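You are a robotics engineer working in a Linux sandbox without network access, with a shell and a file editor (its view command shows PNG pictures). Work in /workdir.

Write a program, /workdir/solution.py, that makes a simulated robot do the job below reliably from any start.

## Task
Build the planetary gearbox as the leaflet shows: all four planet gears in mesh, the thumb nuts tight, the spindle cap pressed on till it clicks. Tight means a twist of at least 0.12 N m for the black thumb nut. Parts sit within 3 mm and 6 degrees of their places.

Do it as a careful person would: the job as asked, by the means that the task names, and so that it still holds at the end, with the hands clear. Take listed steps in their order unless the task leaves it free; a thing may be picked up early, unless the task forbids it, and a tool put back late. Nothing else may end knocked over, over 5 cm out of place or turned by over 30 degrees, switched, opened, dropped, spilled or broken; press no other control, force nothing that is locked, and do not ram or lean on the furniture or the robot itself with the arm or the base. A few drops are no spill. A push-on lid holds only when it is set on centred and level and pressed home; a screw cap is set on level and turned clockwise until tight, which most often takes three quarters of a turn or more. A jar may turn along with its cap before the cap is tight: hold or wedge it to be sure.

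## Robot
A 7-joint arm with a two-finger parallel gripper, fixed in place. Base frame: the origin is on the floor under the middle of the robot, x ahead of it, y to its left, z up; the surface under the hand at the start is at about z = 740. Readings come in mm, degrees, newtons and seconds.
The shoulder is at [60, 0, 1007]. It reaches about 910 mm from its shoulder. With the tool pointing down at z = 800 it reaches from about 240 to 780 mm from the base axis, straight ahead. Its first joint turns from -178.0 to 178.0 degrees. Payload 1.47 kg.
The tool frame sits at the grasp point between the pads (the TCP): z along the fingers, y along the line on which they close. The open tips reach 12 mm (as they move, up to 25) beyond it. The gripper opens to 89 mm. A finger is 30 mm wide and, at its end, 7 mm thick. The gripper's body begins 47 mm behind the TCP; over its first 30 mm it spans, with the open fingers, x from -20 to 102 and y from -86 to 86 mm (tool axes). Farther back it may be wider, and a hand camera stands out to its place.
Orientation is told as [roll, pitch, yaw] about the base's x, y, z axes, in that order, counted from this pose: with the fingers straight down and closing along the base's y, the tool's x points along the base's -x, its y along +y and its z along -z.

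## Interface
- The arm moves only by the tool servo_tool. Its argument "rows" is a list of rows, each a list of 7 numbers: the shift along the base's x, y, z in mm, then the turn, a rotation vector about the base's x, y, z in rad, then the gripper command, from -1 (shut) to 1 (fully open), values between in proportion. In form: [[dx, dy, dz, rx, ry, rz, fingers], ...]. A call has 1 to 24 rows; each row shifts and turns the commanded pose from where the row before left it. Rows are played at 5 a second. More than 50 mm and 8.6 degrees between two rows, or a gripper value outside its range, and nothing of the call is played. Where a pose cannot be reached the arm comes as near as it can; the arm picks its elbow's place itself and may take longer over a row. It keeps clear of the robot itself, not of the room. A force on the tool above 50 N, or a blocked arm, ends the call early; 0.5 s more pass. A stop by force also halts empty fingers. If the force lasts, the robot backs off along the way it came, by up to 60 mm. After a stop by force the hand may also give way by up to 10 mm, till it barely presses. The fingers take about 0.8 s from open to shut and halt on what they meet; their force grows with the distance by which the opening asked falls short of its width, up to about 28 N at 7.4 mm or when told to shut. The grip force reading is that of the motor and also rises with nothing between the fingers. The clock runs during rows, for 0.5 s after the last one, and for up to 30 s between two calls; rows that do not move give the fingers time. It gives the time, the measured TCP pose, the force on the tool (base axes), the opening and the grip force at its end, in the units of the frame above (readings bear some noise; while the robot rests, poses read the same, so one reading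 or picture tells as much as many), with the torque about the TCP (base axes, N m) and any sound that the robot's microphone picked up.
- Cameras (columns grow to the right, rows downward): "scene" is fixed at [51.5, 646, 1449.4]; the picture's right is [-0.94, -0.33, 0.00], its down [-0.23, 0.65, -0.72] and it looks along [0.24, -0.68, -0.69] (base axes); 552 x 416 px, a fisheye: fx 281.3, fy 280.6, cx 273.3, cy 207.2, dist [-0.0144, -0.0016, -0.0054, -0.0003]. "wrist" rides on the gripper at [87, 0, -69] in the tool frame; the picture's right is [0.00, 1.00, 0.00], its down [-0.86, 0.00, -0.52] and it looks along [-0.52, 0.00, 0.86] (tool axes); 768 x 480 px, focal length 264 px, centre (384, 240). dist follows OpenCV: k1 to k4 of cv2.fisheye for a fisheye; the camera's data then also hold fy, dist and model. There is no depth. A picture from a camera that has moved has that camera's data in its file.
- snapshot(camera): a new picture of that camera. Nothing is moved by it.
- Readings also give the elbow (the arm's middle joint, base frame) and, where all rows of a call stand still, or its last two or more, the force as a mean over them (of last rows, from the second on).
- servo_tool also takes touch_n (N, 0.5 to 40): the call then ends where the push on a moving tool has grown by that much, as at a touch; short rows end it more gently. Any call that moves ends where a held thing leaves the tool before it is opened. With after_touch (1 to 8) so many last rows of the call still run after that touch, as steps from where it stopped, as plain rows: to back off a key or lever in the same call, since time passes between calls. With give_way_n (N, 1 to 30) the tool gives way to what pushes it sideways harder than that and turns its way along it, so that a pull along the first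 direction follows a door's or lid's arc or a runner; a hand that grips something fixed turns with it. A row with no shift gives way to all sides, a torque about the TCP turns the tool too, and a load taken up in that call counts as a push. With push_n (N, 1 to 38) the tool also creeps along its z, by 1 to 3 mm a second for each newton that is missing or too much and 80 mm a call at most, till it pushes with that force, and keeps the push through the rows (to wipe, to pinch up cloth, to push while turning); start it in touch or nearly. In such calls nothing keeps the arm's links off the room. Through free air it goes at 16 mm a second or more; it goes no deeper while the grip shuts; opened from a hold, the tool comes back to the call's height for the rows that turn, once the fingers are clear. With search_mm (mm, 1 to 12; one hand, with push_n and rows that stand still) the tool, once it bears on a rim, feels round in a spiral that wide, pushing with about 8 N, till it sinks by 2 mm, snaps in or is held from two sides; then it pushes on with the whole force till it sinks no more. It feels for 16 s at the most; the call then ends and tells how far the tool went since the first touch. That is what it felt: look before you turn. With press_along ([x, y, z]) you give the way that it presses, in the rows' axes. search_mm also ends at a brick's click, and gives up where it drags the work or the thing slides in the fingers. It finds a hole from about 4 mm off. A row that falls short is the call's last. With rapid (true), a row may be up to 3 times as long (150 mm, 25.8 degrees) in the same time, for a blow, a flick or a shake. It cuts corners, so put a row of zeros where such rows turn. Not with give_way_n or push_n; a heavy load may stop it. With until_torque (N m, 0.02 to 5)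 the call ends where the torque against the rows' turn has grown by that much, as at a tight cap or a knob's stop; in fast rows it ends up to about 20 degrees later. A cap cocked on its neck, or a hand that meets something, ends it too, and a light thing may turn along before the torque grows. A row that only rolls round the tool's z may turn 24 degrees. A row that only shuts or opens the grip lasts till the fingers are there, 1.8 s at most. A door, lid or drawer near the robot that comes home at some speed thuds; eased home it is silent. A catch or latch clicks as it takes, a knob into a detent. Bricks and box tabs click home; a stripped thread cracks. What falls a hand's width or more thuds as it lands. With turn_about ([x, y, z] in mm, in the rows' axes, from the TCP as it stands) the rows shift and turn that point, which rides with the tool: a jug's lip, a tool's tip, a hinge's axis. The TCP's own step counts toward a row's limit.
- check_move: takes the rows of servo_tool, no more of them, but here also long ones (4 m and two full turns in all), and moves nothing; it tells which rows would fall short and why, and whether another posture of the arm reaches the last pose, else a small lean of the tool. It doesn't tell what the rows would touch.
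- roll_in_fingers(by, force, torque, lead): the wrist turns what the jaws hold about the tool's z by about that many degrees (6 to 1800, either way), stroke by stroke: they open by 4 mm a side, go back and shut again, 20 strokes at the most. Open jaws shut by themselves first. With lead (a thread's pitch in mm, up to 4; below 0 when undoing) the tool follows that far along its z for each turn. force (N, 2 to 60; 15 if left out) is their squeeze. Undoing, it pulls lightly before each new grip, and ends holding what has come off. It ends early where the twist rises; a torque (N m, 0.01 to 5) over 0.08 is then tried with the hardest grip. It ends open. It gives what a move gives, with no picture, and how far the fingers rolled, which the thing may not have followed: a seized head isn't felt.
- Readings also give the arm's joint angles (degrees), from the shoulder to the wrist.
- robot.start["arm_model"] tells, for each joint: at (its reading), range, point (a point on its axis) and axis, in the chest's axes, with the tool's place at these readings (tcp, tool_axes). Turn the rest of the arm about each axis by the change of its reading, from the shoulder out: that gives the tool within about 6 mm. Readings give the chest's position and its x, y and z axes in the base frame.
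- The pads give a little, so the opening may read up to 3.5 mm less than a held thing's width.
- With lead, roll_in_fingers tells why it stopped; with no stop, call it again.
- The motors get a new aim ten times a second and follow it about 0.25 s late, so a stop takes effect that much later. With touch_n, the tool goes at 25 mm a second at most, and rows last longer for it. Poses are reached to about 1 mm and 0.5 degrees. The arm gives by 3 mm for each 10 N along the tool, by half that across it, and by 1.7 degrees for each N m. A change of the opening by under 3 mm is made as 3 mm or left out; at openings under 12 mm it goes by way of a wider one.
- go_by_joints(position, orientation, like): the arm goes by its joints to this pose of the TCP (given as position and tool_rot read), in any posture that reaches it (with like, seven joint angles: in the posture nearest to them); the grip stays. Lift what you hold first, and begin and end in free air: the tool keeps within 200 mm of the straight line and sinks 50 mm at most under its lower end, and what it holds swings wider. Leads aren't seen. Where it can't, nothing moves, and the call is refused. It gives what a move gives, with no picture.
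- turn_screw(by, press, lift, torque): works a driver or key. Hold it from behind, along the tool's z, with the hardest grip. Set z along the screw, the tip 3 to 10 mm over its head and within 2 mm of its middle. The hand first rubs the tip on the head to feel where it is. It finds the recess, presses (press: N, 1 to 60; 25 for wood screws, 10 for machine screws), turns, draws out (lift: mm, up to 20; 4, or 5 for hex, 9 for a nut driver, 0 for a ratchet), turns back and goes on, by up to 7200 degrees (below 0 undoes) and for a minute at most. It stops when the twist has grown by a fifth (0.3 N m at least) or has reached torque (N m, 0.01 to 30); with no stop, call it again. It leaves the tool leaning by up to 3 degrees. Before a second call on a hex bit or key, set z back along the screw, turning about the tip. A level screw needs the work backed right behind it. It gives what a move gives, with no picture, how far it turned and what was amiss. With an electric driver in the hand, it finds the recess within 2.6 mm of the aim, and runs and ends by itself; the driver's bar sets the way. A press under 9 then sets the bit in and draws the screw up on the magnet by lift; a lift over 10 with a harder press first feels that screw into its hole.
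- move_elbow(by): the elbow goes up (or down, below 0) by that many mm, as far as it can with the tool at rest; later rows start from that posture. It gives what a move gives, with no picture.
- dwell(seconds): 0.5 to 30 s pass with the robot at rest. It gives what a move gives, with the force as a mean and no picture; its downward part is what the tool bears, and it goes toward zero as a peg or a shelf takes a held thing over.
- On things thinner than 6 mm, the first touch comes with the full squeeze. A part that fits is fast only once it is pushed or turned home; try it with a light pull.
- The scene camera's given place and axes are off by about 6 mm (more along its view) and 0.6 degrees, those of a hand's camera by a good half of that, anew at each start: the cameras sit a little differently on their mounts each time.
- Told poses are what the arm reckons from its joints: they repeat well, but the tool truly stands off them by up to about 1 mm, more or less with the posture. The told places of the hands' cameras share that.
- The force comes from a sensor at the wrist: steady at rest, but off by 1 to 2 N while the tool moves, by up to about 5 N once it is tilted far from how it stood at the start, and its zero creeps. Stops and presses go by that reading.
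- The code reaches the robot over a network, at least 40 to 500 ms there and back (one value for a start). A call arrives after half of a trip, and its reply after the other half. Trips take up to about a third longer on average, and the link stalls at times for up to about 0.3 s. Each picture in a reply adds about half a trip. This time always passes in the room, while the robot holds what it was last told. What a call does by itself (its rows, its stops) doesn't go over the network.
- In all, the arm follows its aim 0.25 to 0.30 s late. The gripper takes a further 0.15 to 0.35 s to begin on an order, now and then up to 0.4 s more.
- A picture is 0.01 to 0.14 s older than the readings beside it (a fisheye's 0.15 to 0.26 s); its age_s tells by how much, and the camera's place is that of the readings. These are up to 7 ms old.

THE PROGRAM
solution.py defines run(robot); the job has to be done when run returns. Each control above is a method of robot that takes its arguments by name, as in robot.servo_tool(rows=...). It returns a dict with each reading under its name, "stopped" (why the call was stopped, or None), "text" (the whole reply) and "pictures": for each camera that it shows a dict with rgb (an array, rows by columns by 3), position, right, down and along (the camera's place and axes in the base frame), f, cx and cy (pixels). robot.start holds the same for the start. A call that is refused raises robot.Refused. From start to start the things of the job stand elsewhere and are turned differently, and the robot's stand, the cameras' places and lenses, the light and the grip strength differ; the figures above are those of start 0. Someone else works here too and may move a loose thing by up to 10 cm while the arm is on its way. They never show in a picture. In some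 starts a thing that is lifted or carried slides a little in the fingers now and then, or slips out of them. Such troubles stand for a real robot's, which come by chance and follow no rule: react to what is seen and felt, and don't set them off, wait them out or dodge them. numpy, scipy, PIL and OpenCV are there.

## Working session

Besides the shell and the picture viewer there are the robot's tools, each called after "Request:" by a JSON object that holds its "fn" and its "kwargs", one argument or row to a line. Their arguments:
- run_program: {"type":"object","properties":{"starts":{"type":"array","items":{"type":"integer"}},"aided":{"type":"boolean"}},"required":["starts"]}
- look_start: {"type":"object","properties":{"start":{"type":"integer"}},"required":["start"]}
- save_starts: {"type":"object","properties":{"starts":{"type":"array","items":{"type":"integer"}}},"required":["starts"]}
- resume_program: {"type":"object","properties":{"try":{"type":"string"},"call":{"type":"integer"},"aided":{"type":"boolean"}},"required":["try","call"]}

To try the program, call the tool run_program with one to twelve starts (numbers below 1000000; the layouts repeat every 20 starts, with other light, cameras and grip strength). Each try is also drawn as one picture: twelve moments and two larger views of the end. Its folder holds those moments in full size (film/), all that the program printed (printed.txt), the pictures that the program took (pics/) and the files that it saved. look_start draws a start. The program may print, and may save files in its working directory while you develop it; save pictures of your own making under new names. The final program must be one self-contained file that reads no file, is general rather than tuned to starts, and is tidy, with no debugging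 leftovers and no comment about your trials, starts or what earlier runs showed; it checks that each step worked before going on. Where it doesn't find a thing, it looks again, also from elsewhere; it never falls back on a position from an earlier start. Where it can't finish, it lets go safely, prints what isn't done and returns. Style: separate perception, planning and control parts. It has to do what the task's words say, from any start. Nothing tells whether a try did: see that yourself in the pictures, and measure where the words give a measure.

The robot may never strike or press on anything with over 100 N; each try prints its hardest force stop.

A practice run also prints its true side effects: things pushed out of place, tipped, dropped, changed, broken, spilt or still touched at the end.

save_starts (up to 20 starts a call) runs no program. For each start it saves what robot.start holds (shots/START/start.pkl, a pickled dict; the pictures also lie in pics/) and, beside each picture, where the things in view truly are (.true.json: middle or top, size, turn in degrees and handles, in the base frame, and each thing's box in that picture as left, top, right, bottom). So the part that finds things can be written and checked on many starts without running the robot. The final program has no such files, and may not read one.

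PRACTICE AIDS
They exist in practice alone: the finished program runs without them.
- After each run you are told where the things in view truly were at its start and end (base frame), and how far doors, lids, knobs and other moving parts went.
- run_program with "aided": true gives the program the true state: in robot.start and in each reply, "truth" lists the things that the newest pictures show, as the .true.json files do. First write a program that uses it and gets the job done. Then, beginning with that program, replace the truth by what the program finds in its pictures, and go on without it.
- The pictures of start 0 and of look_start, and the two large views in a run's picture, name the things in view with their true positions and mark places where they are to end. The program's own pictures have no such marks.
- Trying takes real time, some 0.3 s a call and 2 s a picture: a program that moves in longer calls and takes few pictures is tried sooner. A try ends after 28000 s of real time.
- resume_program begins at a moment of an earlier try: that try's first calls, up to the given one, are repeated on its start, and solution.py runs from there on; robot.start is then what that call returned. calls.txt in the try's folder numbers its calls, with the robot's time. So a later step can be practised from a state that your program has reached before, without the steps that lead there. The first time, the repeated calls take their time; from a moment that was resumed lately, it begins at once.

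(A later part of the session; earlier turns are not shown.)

```bash
cd /workdir && cat src/50_plan.py
```

```text
# =============================================================================
# Planning: reach, clearance, routes and grips
# =============================================================================

class Linkage:
    """The arm's joints, to tell which tool poses it reaches with its elbow up."""

    def __init__(self, start):
        model = start["arm_model"]
        chest = Pose(start["chest position"], np.transpose(start["chest axes"]))
        self.rest, self.limits = np.array(model["at"]), np.array(model["range"])
        self.points, self.axes = chest(model["point"]), unit(model["axis"]) @ chest.R.T
        self.tool = chest @ Pose(model["tcp"], Rotation.from_matrix(np.transpose(model["tool_axes"])).as_matrix())
        self.shoulder = self.points[1]

    def forward(self, joints):
        turns = Rotation.from_rotvec(self.axes * np.radians(joints - self.rest)[:, None]).as_matrix()
        moved, points, axes = Pose(), [], []
        for point, axis, rotation in zip(self.points, self.axes, turns):
            points.append(moved(point))
            axes.append(moved.R @ axis)
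            moved = moved @ Pose(point - rotation @ point, rotation)
        return moved @ self.tool, np.array(points), np.array(axes)

    def bearing(self, point):
        return heading(point - self.shoulder)

    def distance(self, point):
        return np.linalg.norm((point - self.shoulder)[:2])

    def attitude(self, tool):
        """The tool's lean (a rotation vector) and the side of its camera, both seen from the shoulder."""
        local = turn(UP, -self.bearing(tool.p)) @ tool.R
        lean = swing(-UP, local[:, 2])
        return turn_vector(lean), heading(lean.T @ local[:, 0])

    def posed(self, point, side, lean=(0, 0, 0)):
        return Pose(point, turn(UP, self.bearing(point)) @ Rotation.from_rotvec(lean).as_matrix() @ tool_down(side))

    def posture(self, tool):
        """The joint angles for this tool pose, or None if it is out of easy reach."""
        if np.linalg.norm(tool([0, 0, -247]) - self.shoulder) > 722:
            return None
        joints = np.array([self.bearing(tool.p), 10, 0, 100, 0, 80, -self.attitude(tool)[1]])
        free = [0, 1, 3, 4, 5, 6]
        for _ in range(40):
            reached, points, axes = self.forward(joints)
            error = reached.step_to(tool) * [1, 1, 1, 300, 300, 300]
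            if np.linalg.norm(error) < 0.5:
                wrist = points[5] - self.shoulder
                inside = np.all((joints > self.limits[:, 0] + 12) & (joints < self.limits[:, 1] - 12))
                clear = np.linalg.norm(wrist[:2]) > 170 and points[5, 2] > BOARD_Z + 75
                return joints if inside and clear and np.linalg.norm(wrist) < 642 else None
            jacobian = np.c_[np.cross(axes, reached.p - points), 300 * axes][free].T
            step = np.degrees(np.linalg.solve(jacobian.T @ jacobian + 100 * np.eye(6), jacobian.T @ error))
            joints[free] += step * min(1, 20 / np.abs(step).max())
        return None

    def within_reach(self, tool):
        """This pose, drawn in towards the shoulder as far as the arm's length demands."""
        outward = towards(self.bearing(tool.p))
        for _ in range(80):
            wrist = tool([0, 0, -247]) - self.shoulder
            across = wrist - tool.axis * (wrist @ tool.axis)
            if np.linalg.norm(wrist - 76 * unit(across)) < 643:
                break
            tool = tool.shifted(-2 * outward)
        return tool


class Bench:
    """What is known to stand on the table."""

    LEAFLET_LEAN, LEAFLET_TOP = 0.3, TABLE_Z + LEAFLET_HEIGHT + 10

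    def __init__(self):
        self.built, self.loose, self.boards, self.leaflet = [], [], [], None

    @property
    def things(self):
        return self.built + self.loose

    @property
    def base(self):
        return self.built[0]

    def move_base(self, base):
        """Takes the base, and all that is fitted to it, to a new pose."""
        change = base.pose @ self.base.pose.inverse()
        self.built = [thing.at(change @ thing.pose) for thing in self.built]

    def fitted(self, kind):
        return [thing for thing in self.built if thing.kind == kind]

    def ground(self, points, margin=0.0):
        height = np.full(np.shape(points)[:-1], TABLE_Z)
        for board in self.boards:
            height[outside(board, points) < margin] = BOARD_Z
        return height

    def leaflet_gap(self, tool, opening):
        if self.leaflet is None:
            return np.inf
        corners = tool(box_corners(hand_boxes(opening)).reshape(-1, 3))
        gaps = outside(self.leaflet, corners) + self.LEAFLET_LEAN * (corners[:, 2] - TABLE_Z)
        return np.maximum(gaps, corners[:, 2] - self.LEAFLET_TOP).min()

    def clearance(self, tool, opening, skip=None):
        """The hand's least distance from anything, up to 6 mm; its bulky parts are given a margin."""
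        fingers, bulk = finger_boxes(opening), np.vstack([PALM, CAMERA_HOUSING]) + [[-2], [2]]
        boxes = np.vstack([fingers, bulk])
        corners = tool(box_corners(boxes).reshape(-1, 3))
        tips = tool(np.linspace(*box_corners(fingers[::len(FINGER)])[:, [[1, 3], [5, 7]]].swapaxes(0, 1), 7))
        lowest = np.vstack([corners, tips.reshape(-1, 3)])
        least = min(6.0, self.leaflet_gap(tool, opening) - 8, (lowest[:, 2] - self.ground(lowest, 3)).min() + 1)
        local = tool.inverse()
        for thing in self.things:
            if thing is not skip and least > 0:
                bound = np.hypot(thing.shape.radius, thing.shape.height / 2) + 6
                near = boxes[[box_distance(box[None], local(thing.middle[None]))[0] < bound for box in boxes]]
                points = thing.skin[thing.skin[:, 2] > corners[:, 2].min() - 6]
                if len(near) and len(points):
                    least = min(least, box_distance(near, local(points)).min())
        return least

    def headroom(self, tool, opening, held=None):
        """How far the tool has to rise to pass safely over what stands near."""
        points = tool(box_corners(hand_boxes(opening)).reshape(-1, 3))
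        if held:
            points = np.vstack([points, (tool @ held.pose)(held.shape.corners[::4])])
        rise = BOARD_Z + 46 - points[:, 2].min()
        for thing in self.things:
            near = np.linalg.norm(points[:, :2] - thing.middle[:2], axis=1) < thing.shape.radius + 50
            if near.any():
                rise = max(rise, thing.pose(thing.shape.corners)[:, 2].max() + 12 - points[near, 2].min())
        return max(rise, 0.0)


def clear_of_leaflet(bench, tool, opening):
    for _ in range(20):
        if bench.leaflet_gap(tool, opening) > 20:
            break
        tool = tool.shifted(8 * unit(np.r_[tool.p[:2] - bench.leaflet.mean(0), 0]))
    return tool


def route(linkage, bench, start, goal, opening, held=None):
    """Waypoints over everything on the table.

    The wrist never turns through its stop, and a leaning tool is set upright on the way, so that it cannot flip.
    """
    knots = [np.r_[pose.p, np.degrees(lean), side] for pose in (start, goal) for lean, side in [linkage.attitude(pose)]]
    if np.linalg.norm(knots[1] - knots[0]) > 40:
        upright = [1, 1, 1, 0, 0, 0, 1]
        knots = [knots[0], *(k * upright for k in knots if np.linalg.norm(k[3:6]) > 14), knots[1]]
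    way = [start]
    for first, last in zip(knots, knots[1:]):
        change = last - first
        count = int(max(np.linalg.norm(change[:3]) / 40, np.linalg.norm(change[3:]) / 7.5)) + 1
        for share in np.arange(1, count + 1) / count:
            point, lean, side = np.split(first + share * change, [3, 6])
            if share < 1:
                point = point + towards(linkage.bearing(point)) * max(0, 250 - linkage.distance(point))
            way.append(linkage.posed(point, side[0], np.radians(lean)))
    rises = ndimage.maximum_filter1d([bench.headroom(pose, opening, held) for pose in way], 3)
    way = [linkage.within_reach(pose.shifted(rise * UP)) for pose, rise in zip(way, rises)]
    return [way[0], *(clear_of_leaflet(bench, pose, opening) for pose in way[1:-1]), way[-1], goal]


class Handle:
    """A place to take a part: its middle, its width and top, and the height that the fingertips stay above."""

    def __init__(self, width, floor, top, centre=(0, 0), sides=range(0, 360, 15), offsets=(0, 4, -4), cost=0.0):
        self.width, self.floor, self.top, self.centre = width, floor, top, np.r_[centre[:2], 0.0]
        self.sides, self.offsets, self.cost = sides, offsets, cost


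class Grip:
    """The tool's pose in the frame of a part, and the width between the pads."""

    SLACK = 9.0

    def __init__(self, pose, width, cost):
        self.pose, self.width, self.cost = pose, width, cost

    @property
    def opening(self):
        return self.width + self.SLACK


HANDLES = {
    "bearing": [Handle(21.6, 1.2, 7, offsets=(0,))],
    "carrier": [Handle(60, 0.8, 6, offsets=(0, 6, -6))],
    "ring": [handle for stud in STUDS for handle in (
        Handle(17, 14, 38.6, stud, [heading(-stud)], (-9,)),
        Handle(17, 28, 38.6, stud, [heading(stud) + 90, heading(stud) - 90], (0,), cost=1.5),
        Handle(17, 14, 38.6, stud, [heading(stud)], (9,), cost=2.5))],
    "sun": [Handle(18, 20.5, 33.8)],
    "planet": [Handle(13.8, 15, 22.7, offsets=(0, 3, -3, 6, -6))],
    "bracket": [handle for stud in STUDS for handle in (
        Handle(19.2, 1.2, 7.5, 35 * unit(stud), [heading(-stud)], (0,)),
        Handle(19.2, 1.2, 7.5, 35 * unit(stud), [heading(stud)], (0,), cost=2),
        Handle(19.2, 1.2, 7.5, 50 * unit(stud), [heading(-stud)], (0,), cost=2))],
    "nut": [Handle(24.3, 4, 14, offsets=(0, 5, -5)), Handle(24.3, 7.5, 14, offsets=(0, 5, -5), cost=0.5)],
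    "crank": [Handle(26, 1.2, 8, sides=(0, 180), offsets=(0, 6, -6)), Handle(15, 11, 30, (30, 0), cost=3)],
    "cap": [Handle(17.9, 4, 13)],
}
WAISTS = {"planet": [(27.6, 7)], "sun": [(18, 25), (27.6, 7)], "nut": [(24.3, 9.7)], "cap": [(17.9, 7)],
          "bearing": [(21.6, 3.5)], "carrier": [(60, 3)]}  # (width, height) of where a round part may be taken askew
STEADY = {"planet": 40, "sun": 25, "nut": 15, "cap": 25, "bearing": 40, "carrier": 40}  # it falls back upright from this tilt


def upright_grips(kind):
    """Grips with the tool along the part's axis, or leaning a little."""
    for handle in HANDLES[kind]:
        for side in handle.sides:
            for lean in (0, 6, -6, 12, -12):
                axes = tool_down(side) @ turn([0, 1, 0], lean)
                for offset in handle.offsets:
                    bite = handle.floor + 15 * abs(axes[2, 0]) - offset * axes[2, 0]
                    if handle.top - bite > 3.3:
                        point = handle.centre + bite * UP + axes @ [offset, 0, -tip_depth(handle.width)]
                        yield Grip(Pose(point, axes), handle.width, handle.cost + abs(lean) / 3 + abs(offset) / 15)


def askew_grips(part):
    """Grips across the waist of a round part, with the tool within about 30 degrees of straight down."""
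    down = part.pose.R.T @ -UP
    for width, height in WAISTS.get(part.kind, ()):
        for side in heading(down) + np.arange(0, 360, 15):
            for lean in range(-175, 181, 5):
                axes = tool_down(side) @ turn([0, 1, 0], lean)
                if axes[:, 2] @ down > 0.85:
                    for offset, bite in ((0, 9), (0, 6), (5, 6), (-5, 6), (9, 5), (-9, 5)):
                        point = height * UP + axes @ [offset, 0, bite - tip_depth(width)]
                        yield Grip(Pose(point, axes), width, 1 + abs(offset) / 9 + 4 * abs(axes[:, 1] @ down))


class Planner:
    """Chooses where to look from, how to take a part and how to put it down."""

    def __init__(self, linkage, bench):
        self.linkage, self.bench = linkage, bench
        self.failed = []  # tool poses at which a part could not be taken

    def lookout(self, bearing):
        """A tool pose high over the table, leaning outwards."""
        point = np.r_[self.linkage.shoulder[:2], TABLE_Z + 350] + 480 * towards(bearing)
        return self.linkage.posed(point, 0, np.radians([0, -12, 0]))

    def viewpoint(self, spot, height, side=0.0, aside=0.0):
        """A tool pose from which the camera sees a spot from above, clear of the fingers."""
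        tool = self.linkage.posed(np.r_[spot[:2], TABLE_Z + height], side) @ Pose([-25, aside, 0])
        tool = tool.shifted(self.bench.headroom(tool, FULL_OPENING) * UP)
        return self.linkage.within_reach(clear_of_leaflet(self.bench, tool, FULL_OPENING))

    def search_spots(self, near):
        """Spots that cover the boards and the table round them, beginning at `near`."""
        area = hull(*self.bench.boards)
        spots = near[:2] + 150 * (np.indices((13, 13)).reshape(2, -1).T - 6)
        spots = [spot for spot in spots[outside(area, spots) < 130] if 250 < self.linkage.distance(np.r_[spot, 0]) < 780]
        return [near[:2], *sorted(spots, key=lambda spot: np.linalg.norm(spot - near[:2]) or np.inf)]

    def strain(self, tool):
        """A cost for wrist angles far from the middle of their range."""
        lean, side = self.linkage.attitude(tool)
        lean = np.degrees(np.linalg.norm(lean))
        return (side / 100) ** 2 + (lean / 35) ** 2 if abs(side) < 155 and lean < 66 else np.inf

    def reaches(self, tool):
        """Whether the arm gets there with its wrist clear of everything."""
        joints = self.linkage.posture(tool)
        if joints is None:
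            return False
        wrist = self.linkage.forward(joints)[1][5]
        return all(np.linalg.norm(thing.middle - wrist) > 75 + thing.shape.radius for thing in self.bench.things)

    def tightness(self, tool, openings, retreat, skip=None):
        """A cost for a tight fit of the hand; infinite if it would touch something or is out of reach."""
        least = np.inf
        for pose, opening in [(tool, opening) for opening in openings] + [(tool.shifted(retreat / 2), openings[0])]:
            least = min(least, self.bench.clearance(pose, opening, skip))
            if least < 0.4:
                return np.inf
        return 6 / least - 1 if self.reaches(tool) and self.reaches(tool.shifted(retreat)) else np.inf

    def best_grip(self, part, grips, onward, hope=lambda grip: 0.0):
        """The cheapest grip, or None; `onward` gives the cost of putting the part down, which is at least `hope`."""
        def first_cost(grip):
            tool = part.pose @ grip.pose
            repeated = sum(shift < 40 and angle < 25 for shift, angle in map(tool.gap_to, self.failed))
            return grip.cost + self.strain(tool) + 8 * repeated

        best, least = None, 60.0
        for bound, cost, grip in sorted(((cost + hope(grip), cost, grip) for grip in grips for cost in [first_cost(grip)]),
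                                        key=lambda entry: entry[0]):
            if bound >= least:
                break
            tool = part.pose @ grip.pose
            if best is None or cost + onward(grip) < least:
                cost += self.tightness(tool, (grip.opening, grip.width), -30 * tool.axis, part)
                if cost < least and cost + onward(grip) < least:
                    best, least = grip, cost + onward(grip)
        return best

    def seating(self, grip, seats, rise, known):
        """(cost, seat) for the best of a part's seats with this grip; `known` keeps what was worked out before."""
        best = np.inf, None
        for seat in seats:
            tool = seat @ grip.pose
            key = (grip.width, *np.round(np.r_[tool.p * 3, tool.R[:, 0] * 50, tool.axis * 50]).astype(int))
            if key not in known:
                known[key] = self.strain(tool), None
            strain, tightness = known[key]
            if strain < best[0]:
                if tightness is None:
                    tightness = self.tightness(tool, (grip.width + 7, grip.width), rise * UP)
                    known[key] = strain, tightness
                best = min(best, (strain + tightness, seat), key=lambda entry: entry[0])
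        return best

    def direct_grip(self, part, seats, rise):
        """The best grip for taking a part straight to its seat, or None."""
        known = {}
        return self.best_grip(part, upright_grips(part.kind), lambda grip: self.seating(grip, seats, rise, known)[0])

    def free_spots(self, part):
        """Places on the boards with room to set a part down, the best first."""
        shares = np.indices((11, 11)).reshape(2, -1).T / 10
        spots = np.vstack([b[0] + shares @ [b[1] - b[0], b[3] - b[0]] for b in self.bench.boards])
        spots = spots[np.min([outside(board, spots) for board in self.bench.boards], 0) < -part.shape.radius - 15]
        room = np.min([np.linalg.norm(spots - thing.middle[:2], axis=1) - thing.shape.radius
                       for thing in self.bench.things if thing is not part], 0) - part.shape.radius
        cost = (0.15 * np.abs(np.linalg.norm(spots - self.linkage.shoulder[:2], axis=1) - 520)
                + 0.03 * np.linalg.norm(spots - part.middle[:2], axis=1) - np.minimum(room, 60))
        chosen = []
        for spot in spots[room > 8][np.argsort(cost[room > 8])]:
            if all(np.linalg.norm(spot - other[:2]) > 50 for other in chosen):
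                chosen.append(np.r_[spot, BOARD_Z])
        return chosen[:5]

    def stances(self, part, grip):
        """(cost, pose over the origin) to release a part in: so that it comes to stand, or else as it lay."""
        steady, lean = STEADY.get(part.kind, 5), angle_between(grip.pose.axis, -UP)
        upright = [(3 * (tip / steady) ** 2 + ((lean - tip) / 35) ** 2, turn(np.cross(grip.pose.axis, -UP), tip))
                   for tip in range(0, steady + 1, 5) if 0 <= lean - tip + 1e-6 < 66]
        for cost, rotation in upright + [(25, part.pose.R)] * int(part.pose.tilt > 40):
            pose = Pose(-rotation @ [0, 0, part.shape.height / 2], rotation)
            foot = part.at(pose).foot
            drop = max(0, foot + 1.5 - (pose @ grip.pose)(box_corners(hand_boxes(grip.width)))[..., 2].min())
            if drop < 7:
                yield cost + drop / 2, pose.shifted((drop - foot) * UP)

    def resting(self, part, grip, spots):
        """(cost, pose) for setting a part down on a free spot with this grip."""
        options = []
        for cost, stance in sorted(self.stances(part, grip), key=lambda entry: entry[0])[:3]:
            for rank, spot in enumerate(spots):
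                for yaw in range(0, 360, 30):
                    pose = Pose.level(spot, yaw) @ stance
                    askance = abs(wrap(heading(pose.axis) - self.linkage.bearing(spot))) / 20 * (cost >= 25)
                    options.append((cost + rank / 4 + askance + self.strain(pose @ grip.pose) / 2, pose))
        for cost, pose in sorted(options, key=lambda entry: entry[0])[:60]:
            tool = pose @ grip.pose
            if cost < np.inf and self.tightness(tool, (grip.opening, grip.width), -30 * tool.axis, part) < 6:
                return cost, pose
        return np.inf, None

    def as_held(self, part, grip):
        """A pose on a free spot in which the tool points straight down, however the part sits in it."""
        spot = self.free_spots(part)[0]
        tool = self.linkage.posed(spot, 0)
        lowest = min(part.at(tool @ grip.pose.inverse()).foot, BOARD_Z - tip_depth(grip.width) - 1.5)
        return tool.shifted((BOARD_Z - lowest) * UP) @ grip.pose.inverse()

    def restaging_grip(self, part):
        """The best grip for setting a part down upright or handier, or None."""
        spots, hopes, costs = self.free_spots(part), {}, {}

        def family(grip):
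            """Grips that differ only by a turn about the part's axis are put down alike."""
            return grip.width, *np.round(np.r_[grip.pose.R[2] * 50, grip.pose.inverse().p]).astype(int)

        def hope(grip):
            if family(grip) not in hopes:
                hopes[family(grip)] = min((cost for cost, _ in self.stances(part, grip)), default=np.inf)
            return hopes[family(grip)]

        def onward(grip):
            if family(grip) not in costs:
                costs[family(grip)] = self.resting(part, grip, spots)[0]
            return costs[family(grip)]

        return self.best_grip(part, [*upright_grips(part.kind), *askew_grips(part)], onward, hope)
```

```bash
cd /workdir && cat src/70_scout.py src/15_parts.py src/20_things.py
```

```text
# =============================================================================
# The job: looking round
# =============================================================================

class Scout:
    """Takes the camera to where it is needed and keeps what is known of the bench up to date."""

    SURE, LIKELY = 0.56, 0.46  # supports of a fit

    def __init__(self, arm, planner, bench):
        self.arm, self.planner, self.bench = arm, planner, bench
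        self.overviews, self.overview, self.tint = [], None, None

    def survey(self):
        """Finds the boards and the leaflet from high up."""
        for bearings in ((60, 20, -20, -60), (-40, 0, 40, 80)):
            for bearing in bearings:
                self.arm.swing_to(self.planner.lookout(bearing))
                self.overviews.append(self.arm.look())
            self.draw_overview()
            if len(self.bench.boards) >= 2:
                return
        if not self.bench.boards:
            raise Defeat("the boards with the parts were not found")

    def draw_overview(self):
        self.tint = table_tint(self.overviews)
        chart = Chart(self.overviews, (-200, -900), (1150, 1000), 4.0, self.tint)
        self.bench.boards = chart.boards()
        if self.bench.boards:
            self.bench.leaflet = chart.leaflet(self.bench.boards)
            corners = np.vstack(self.bench.boards)
            self.overview = Chart(self.overviews, corners.min(0) - 130, corners.max(0) + 130, 2.0, self.tint)
            self.bench.boards = self.overview.boards() or self.bench.boards

    def look_from(self, tool):
        self.arm.travel(tool, None if self.arm.held else FULL_OPENING)
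        return self.arm.look()

    def close_up(self, spot, side=0.0, height=110.0):
        """Two views of a spot, far enough apart to tell depths."""
        poses = [self.planner.viewpoint(spot, height, side, aside) for aside in (55, -55)]
        return [self.look_from(pose) for pose in sorted(poses, key=lambda pose: self.arm.pose.gap_to(pose)[0])]

    def neighbours(self, spot, skip=None):
        return [thing for thing in self.bench.things
                if thing is not skip and np.linalg.norm(thing.middle[:2] - spot[:2]) < thing.shape.radius + 90]

    def inspect(self, kind, spot):
        """The part of this kind at a spot, or None; where the views leave doubt, it looks from another side too."""
        others, best = self.neighbours(spot), None
        on_base = any(thing.kind == "base" and np.linalg.norm(thing.middle[:2] - spot[:2]) < 95 for thing in others)
        highest_foot = TABLE_Z + 75 if on_base and len(self.bench.built) > 1 else BOARD_Z + 9
        for side in (0, 70):
            found = locate(self.close_up(spot, side), kind, spot, others, self.tint, highest_foot)
            if found is None or any(np.linalg.norm(found.middle - thing.middle) < 9 for thing in others):
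                break
            best = found if best is None or found.support > best.support else best
            if not 0.36 < found.support < self.SURE:
                break
            spot = found.middle
        return best if best and best.support > self.LIKELY else None

    def charts(self, near):
        """Charts to seek a part in: the overview, unless it has moved since, then new ones from ever farther off."""
        if near is None:
            yield self.overview
            near = self.bench.loose[-1].middle if self.bench.loose else np.mean(self.bench.boards, (0, 1))
        for spot in self.planner.search_spots(near):
            view = self.look_from(self.planner.viewpoint(spot, 190))
            yield Chart([view], spot - 170, spot + 170, 1.5, self.tint)

    def find(self, kind, near=None):
        """A part of this kind that is not yet known; `near` is where it was lost."""
        checked = []
        for chart in self.charts(near):
            distance = np.linalg.norm(chart.grid - self.planner.linkage.shoulder[:2], axis=2)
            allowed = (distance > 200) & (distance < 830) & (outside(hull(*self.bench.boards), chart.grid) < 200)
            if self.bench.leaflet is not None:
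                allowed &= chart.beside([self.bench.leaflet]) > 10
            if near is None and self.bench.built:
                allowed &= chart.beside([self.bench.base.pose(self.bench.base.shape.corners[:4])[:, :2]]) > 2
            for spot in chart.sightings(kind, self.bench.things, allowed)[:2]:
                if all(np.linalg.norm(spot - other) > 12 for other in checked):
                    checked.append(spot)
                    found = self.inspect(kind, spot)
                    if found:
                        return found
        raise Defeat(f"a {kind} is nowhere to be seen")

    def find_base(self):
        """Finds the base, and from several views of it how the camera really sits on the hand."""
        base = self.find("base")
        self.bench.built = [base]
        turned = [self.planner.linkage.posed(base.pose([0, 0, 120]), side) @ Pose([-20, 0, 0]) for side in (-100, 0, 100)]
        views = self.close_up(base.middle) + [self.look_from(pose) for pose in turned]
        base = base.at(Pose.level([*base.pose.p[:2], TABLE_Z], base.pose.yaw))
        for rounds in (LOOSE_FIT, WIDE_FIT, NEAR_FIT):
            level = Pose.level([*base.pose.p[:2], TABLE_Z], base.pose.yaw)
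            base = fit(views, base, STANDING, rounds=rounds, prior=level, calibrate=True)
        self.bench.built = [flattened(best_turned(views, base, STANDING, ()), TABLE_Z)]
        self.draw_overview()

    def take_stock(self, kinds):
        """Finds the loose parts, the plainest to see first."""
        for kind in sorted(kinds, key=["bracket", "crank", "cap", "nut", "carrier", "ring", "sun", "planet", "bearing"].index):
            self.bench.loose.append(self.find(kind))

    def refit(self, view, thing, spread, others, axes=np.eye(3)):
        """A thing fitted close to where it should be, or farther off if that fits clearly better."""
        near = fit([view], thing, spread, others, NEAR_FIT, axes=axes)
        if near.support > 0.62:
            return near
        wide = fit([view], thing, np.multiply(spread, np.where(np.array(spread) < 1, 1, 2.5)), others, axes=axes)
        return wide if wide.support > near.support + 0.03 else near

    def check_held(self, view):
        """Measures how the part sits between the fingers."""
        held, tool = self.arm.held, view.tool
        found = self.refit(view, held.at(tool @ held.pose), IN_HAND, self.neighbours(tool.p), tool.R)
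        if found.support < self.LIKELY:
            slid = [held.at(tool @ held.pose.turned(turn([0, 1, 0], lean), np.array([0, 0, 20])).shifted([0, 0, sag]))
                    for lean in (-20, 0, 20) for sag in (0, 5)]
            found = best_of([found] + [self.refit(view, start, IN_HAND, self.neighbours(tool.p), tool.R) for start in slid])
        if found.support > 0.38:
            self.arm.held = found.at(tool.inverse() @ found.pose)

    def check_built(self, view):
        """Measures where the base stands and how the gears are turned; tells whether the base was in the view."""
        held = [self.arm.held.at(view.tool @ self.arm.held.pose)] if self.arm.held else []
        base = self.refit(view, self.bench.base, SETTLED, self.bench.built[1:] + held)
        if base.support < self.LIKELY:
            return False
        self.bench.move_base(flattened(base, TABLE_Z))
        for index, thing in enumerate(self.bench.built):
            if thing.kind in ("carrier", "sun") and not self.bench.fitted("crank"):
                found = self.refit(view, thing, TURNING, [t for t in self.bench.built if t is not thing] + held)
                if found.support > 0.42:
                    self.bench.built[index] = flattened(found, thing.pose.p[2])
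        return True

    def find_base_again(self):
        built, self.bench.built = self.bench.built, self.bench.built[1:]
        try:
            base = self.find("base", built[0].middle)
        finally:
            self.bench.built = built
        self.bench.move_base(flattened(base, TABLE_Z))

# =============================================================================
# The parts, each with its origin in the middle of its underside
# =============================================================================

LEAFLET_WIDTH, LEAFLET_DEPTH, LEAFLET_HEIGHT = 420.0, 193.0, 265.0
STUDS = [54.5 * towards(a) for a in (90, 210, 330)]
PINS = [24.0 * towards(a) for a in (0, 90, 180, 270)]
GEAR = toothed(12, [(9.6, 1.35), (11.3, 1.5), (12.7, 1.15), (14.0, 0.4)])
RING_BORE = toothed(36, [(34.9, 2.6), (36.7, 1.55), (38.7, 0.65)], phase=5)


def bracket_arm(stud):
    along, across = unit(stud[:2]), unit([-stud[1], stud[0]])
    end = [stud[:2] + 9.6 * (np.sin(a) * along - np.cos(a) * across) for a in np.linspace(0, np.pi, 13)]
    return np.array([-9.6 * across, *end, 9.6 * across])


def hull(*outlines):
    return cv2.convexHull(np.vstack(outlines).astype(np.float32))[:, 0].astype(float)


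SHAPES = {
    "base": Shape([Prism(rectangle(132, 132), 0, 9), rod(4, 8, 76, tip=(2.8, 2.5))]
                  + [rod(2.9, 8, 62.4, stud, tip=(2.05, 2)) for stud in STUDS], spacing=2.0),
    "bearing": Shape([rod(10.8, 0, 7)], [rod(4.1, 0, 7)], spacing=0.8, marks=[rod(6.3, 0, 7), rod(9, 0, 7)]),
    "carrier": Shape([rod(30, 0, 6)] + [rod(3, 5, 24.2, pin, tip=(1.9, 2.2)) for pin in PINS], [rod(4.2, 0, 6)]),
    "ring": Shape([rod(46.5, 0, 26.8)] + [rod(8.5, 0, 38.6, stud) for stud in STUDS],
                  [Prism(RING_BORE, 0, 26.8, ribbed=False)] + [rod(3.3, 0, 38.6, stud) for stud in STUDS], spacing=1.5),
    "sun": Shape([Prism(GEAR, 0, 14), rod(9, 13, 33.8), Prism(circle(8.35, count=6), 33, 42)], [rod(4.4, 0, 42)],
                 spacing=0.8),
    "planet": Shape([Prism(GEAR, 0, 13.7), rod(6.9, 13, 22.7)], [rod(3.2, 0, 22.7)], spacing=0.8),
    "bracket": Shape([rod(17, 0, 7.5)] + [Prism(bracket_arm(stud), 0, 7.5) for stud in STUDS],
                     [rod(9.7, 0, 7.5)] + [rod(3.6, 0, 7.5, stud) for stud in STUDS], spacing=1.5),
    "nut": Shape([rod(6.5, 0, 6), rod(12.15, 5.5, 14)], [rod(3.35, 0, 14)], spacing=0.8),
    "crank": Shape([Prism(hull(circle(13), circle(8, (30, 0))), 0, 8), rod(7.5, 7, 32, (30, 0), tip=(6, 2))],
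                   [Prism(circle(8.9, count=6), 0, 8)]),
    "cap": Shape([rod(8.95, 0, 15, tip=(7.1, 2.3))], [rod(4, 0, 9)], spacing=0.8),
}



PERIOD = {"base": 360, "carrier": 90, "ring": 120, "sun": 60, "planet": 30, "bracket": 120, "crank": 360,
          "bearing": 0, "nut": 0, "cap": 0}  # the turn after which a part looks the same; 0 if it is round


class Thing:
    """A part at a pose, with how well the pictures bore that pose out (0 to 1)."""

    def __init__(self, kind, pose, support=0.0):
        self.kind, self.shape, self.pose, self.support = kind, SHAPES[kind], pose, support

    def at(self, pose):
        return Thing(self.kind, pose, self.support)

    @property
    def middle(self):
        return self.pose([0, 0, self.shape.height / 2])

    @property
    def foot(self):
        return self.pose(self.shape.corners)[:, 2].min()

    @cached_property
    def skin(self):
        return self.pose(self.shape.skin)

    def hides(self, points, eye):
        local = self.pose.inverse()
        return self.shape.hides(local(points), local(eye))


# =============================================================================
# The hand, as boxes (low corner, high corner) in the tool's frame
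# =============================================================================

FULL_OPENING = 89.0
PALM = np.array([[(-20, -56, -80), (20, 56, -47)], [(-38, -55, -150), (38, 55, -77)],
                 [(-62, -25, -130), (0, 25, -85)], [(-48, -48, -270), (48, 48, -150)]], float)
CAMERA_HOUSING = np.array([[(62, -35, -100), (105, 35, -56)], [(0, -25, -150), (80, 25, -82)]], float)
FINGER = np.array([[(-15, 0, -40), (15, 7, 0)], [(-10, 0, -40), (10, 15, -17)],
                   [(-15, 2, -50), (15, 29, -40)], [(-18, 2, -95), (18, 42, -50)]], float)
BOX_CORNERS = np.array([[x, y, z] for x in (0, 1) for y in (0, 1) for z in (0, 1)])


def tip_depth(opening):
    """How far the fingertips reach beyond the TCP; they swing on links of 55 mm."""
    return np.sqrt(55.0 ** 2 - (opening / 2 - 8.94) ** 2) - 29.84


def finger_boxes(opening):
    left = FINGER + [0, opening / 2, tip_depth(opening)]
    return np.vstack([left, np.sort(left * [1, -1, 1], axis=1)])


def hand_boxes(opening):
    return np.vstack([finger_boxes(opening), PALM, CAMERA_HOUSING])


def box_corners(boxes):
    return boxes[:, :1] + BOX_CORNERS * (boxes[:, 1:] - boxes[:, :1])


def box_distance(boxes, points):
    """The distance from each point to the nearest box (negative inside)."""
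    beyond = np.abs(points[:, None] - boxes.mean(1)) - (boxes[:, 1] - boxes[:, 0]) / 2
    return (np.linalg.norm(np.maximum(beyond, 0), axis=2) + np.minimum(beyond.max(2), 0)).min(1)


def tool_down(camera_heading):
    """The tool's axes when it points straight down with its camera on that side."""
    return np.c_[towards(camera_heading), towards(camera_heading - 90), -UP]
```

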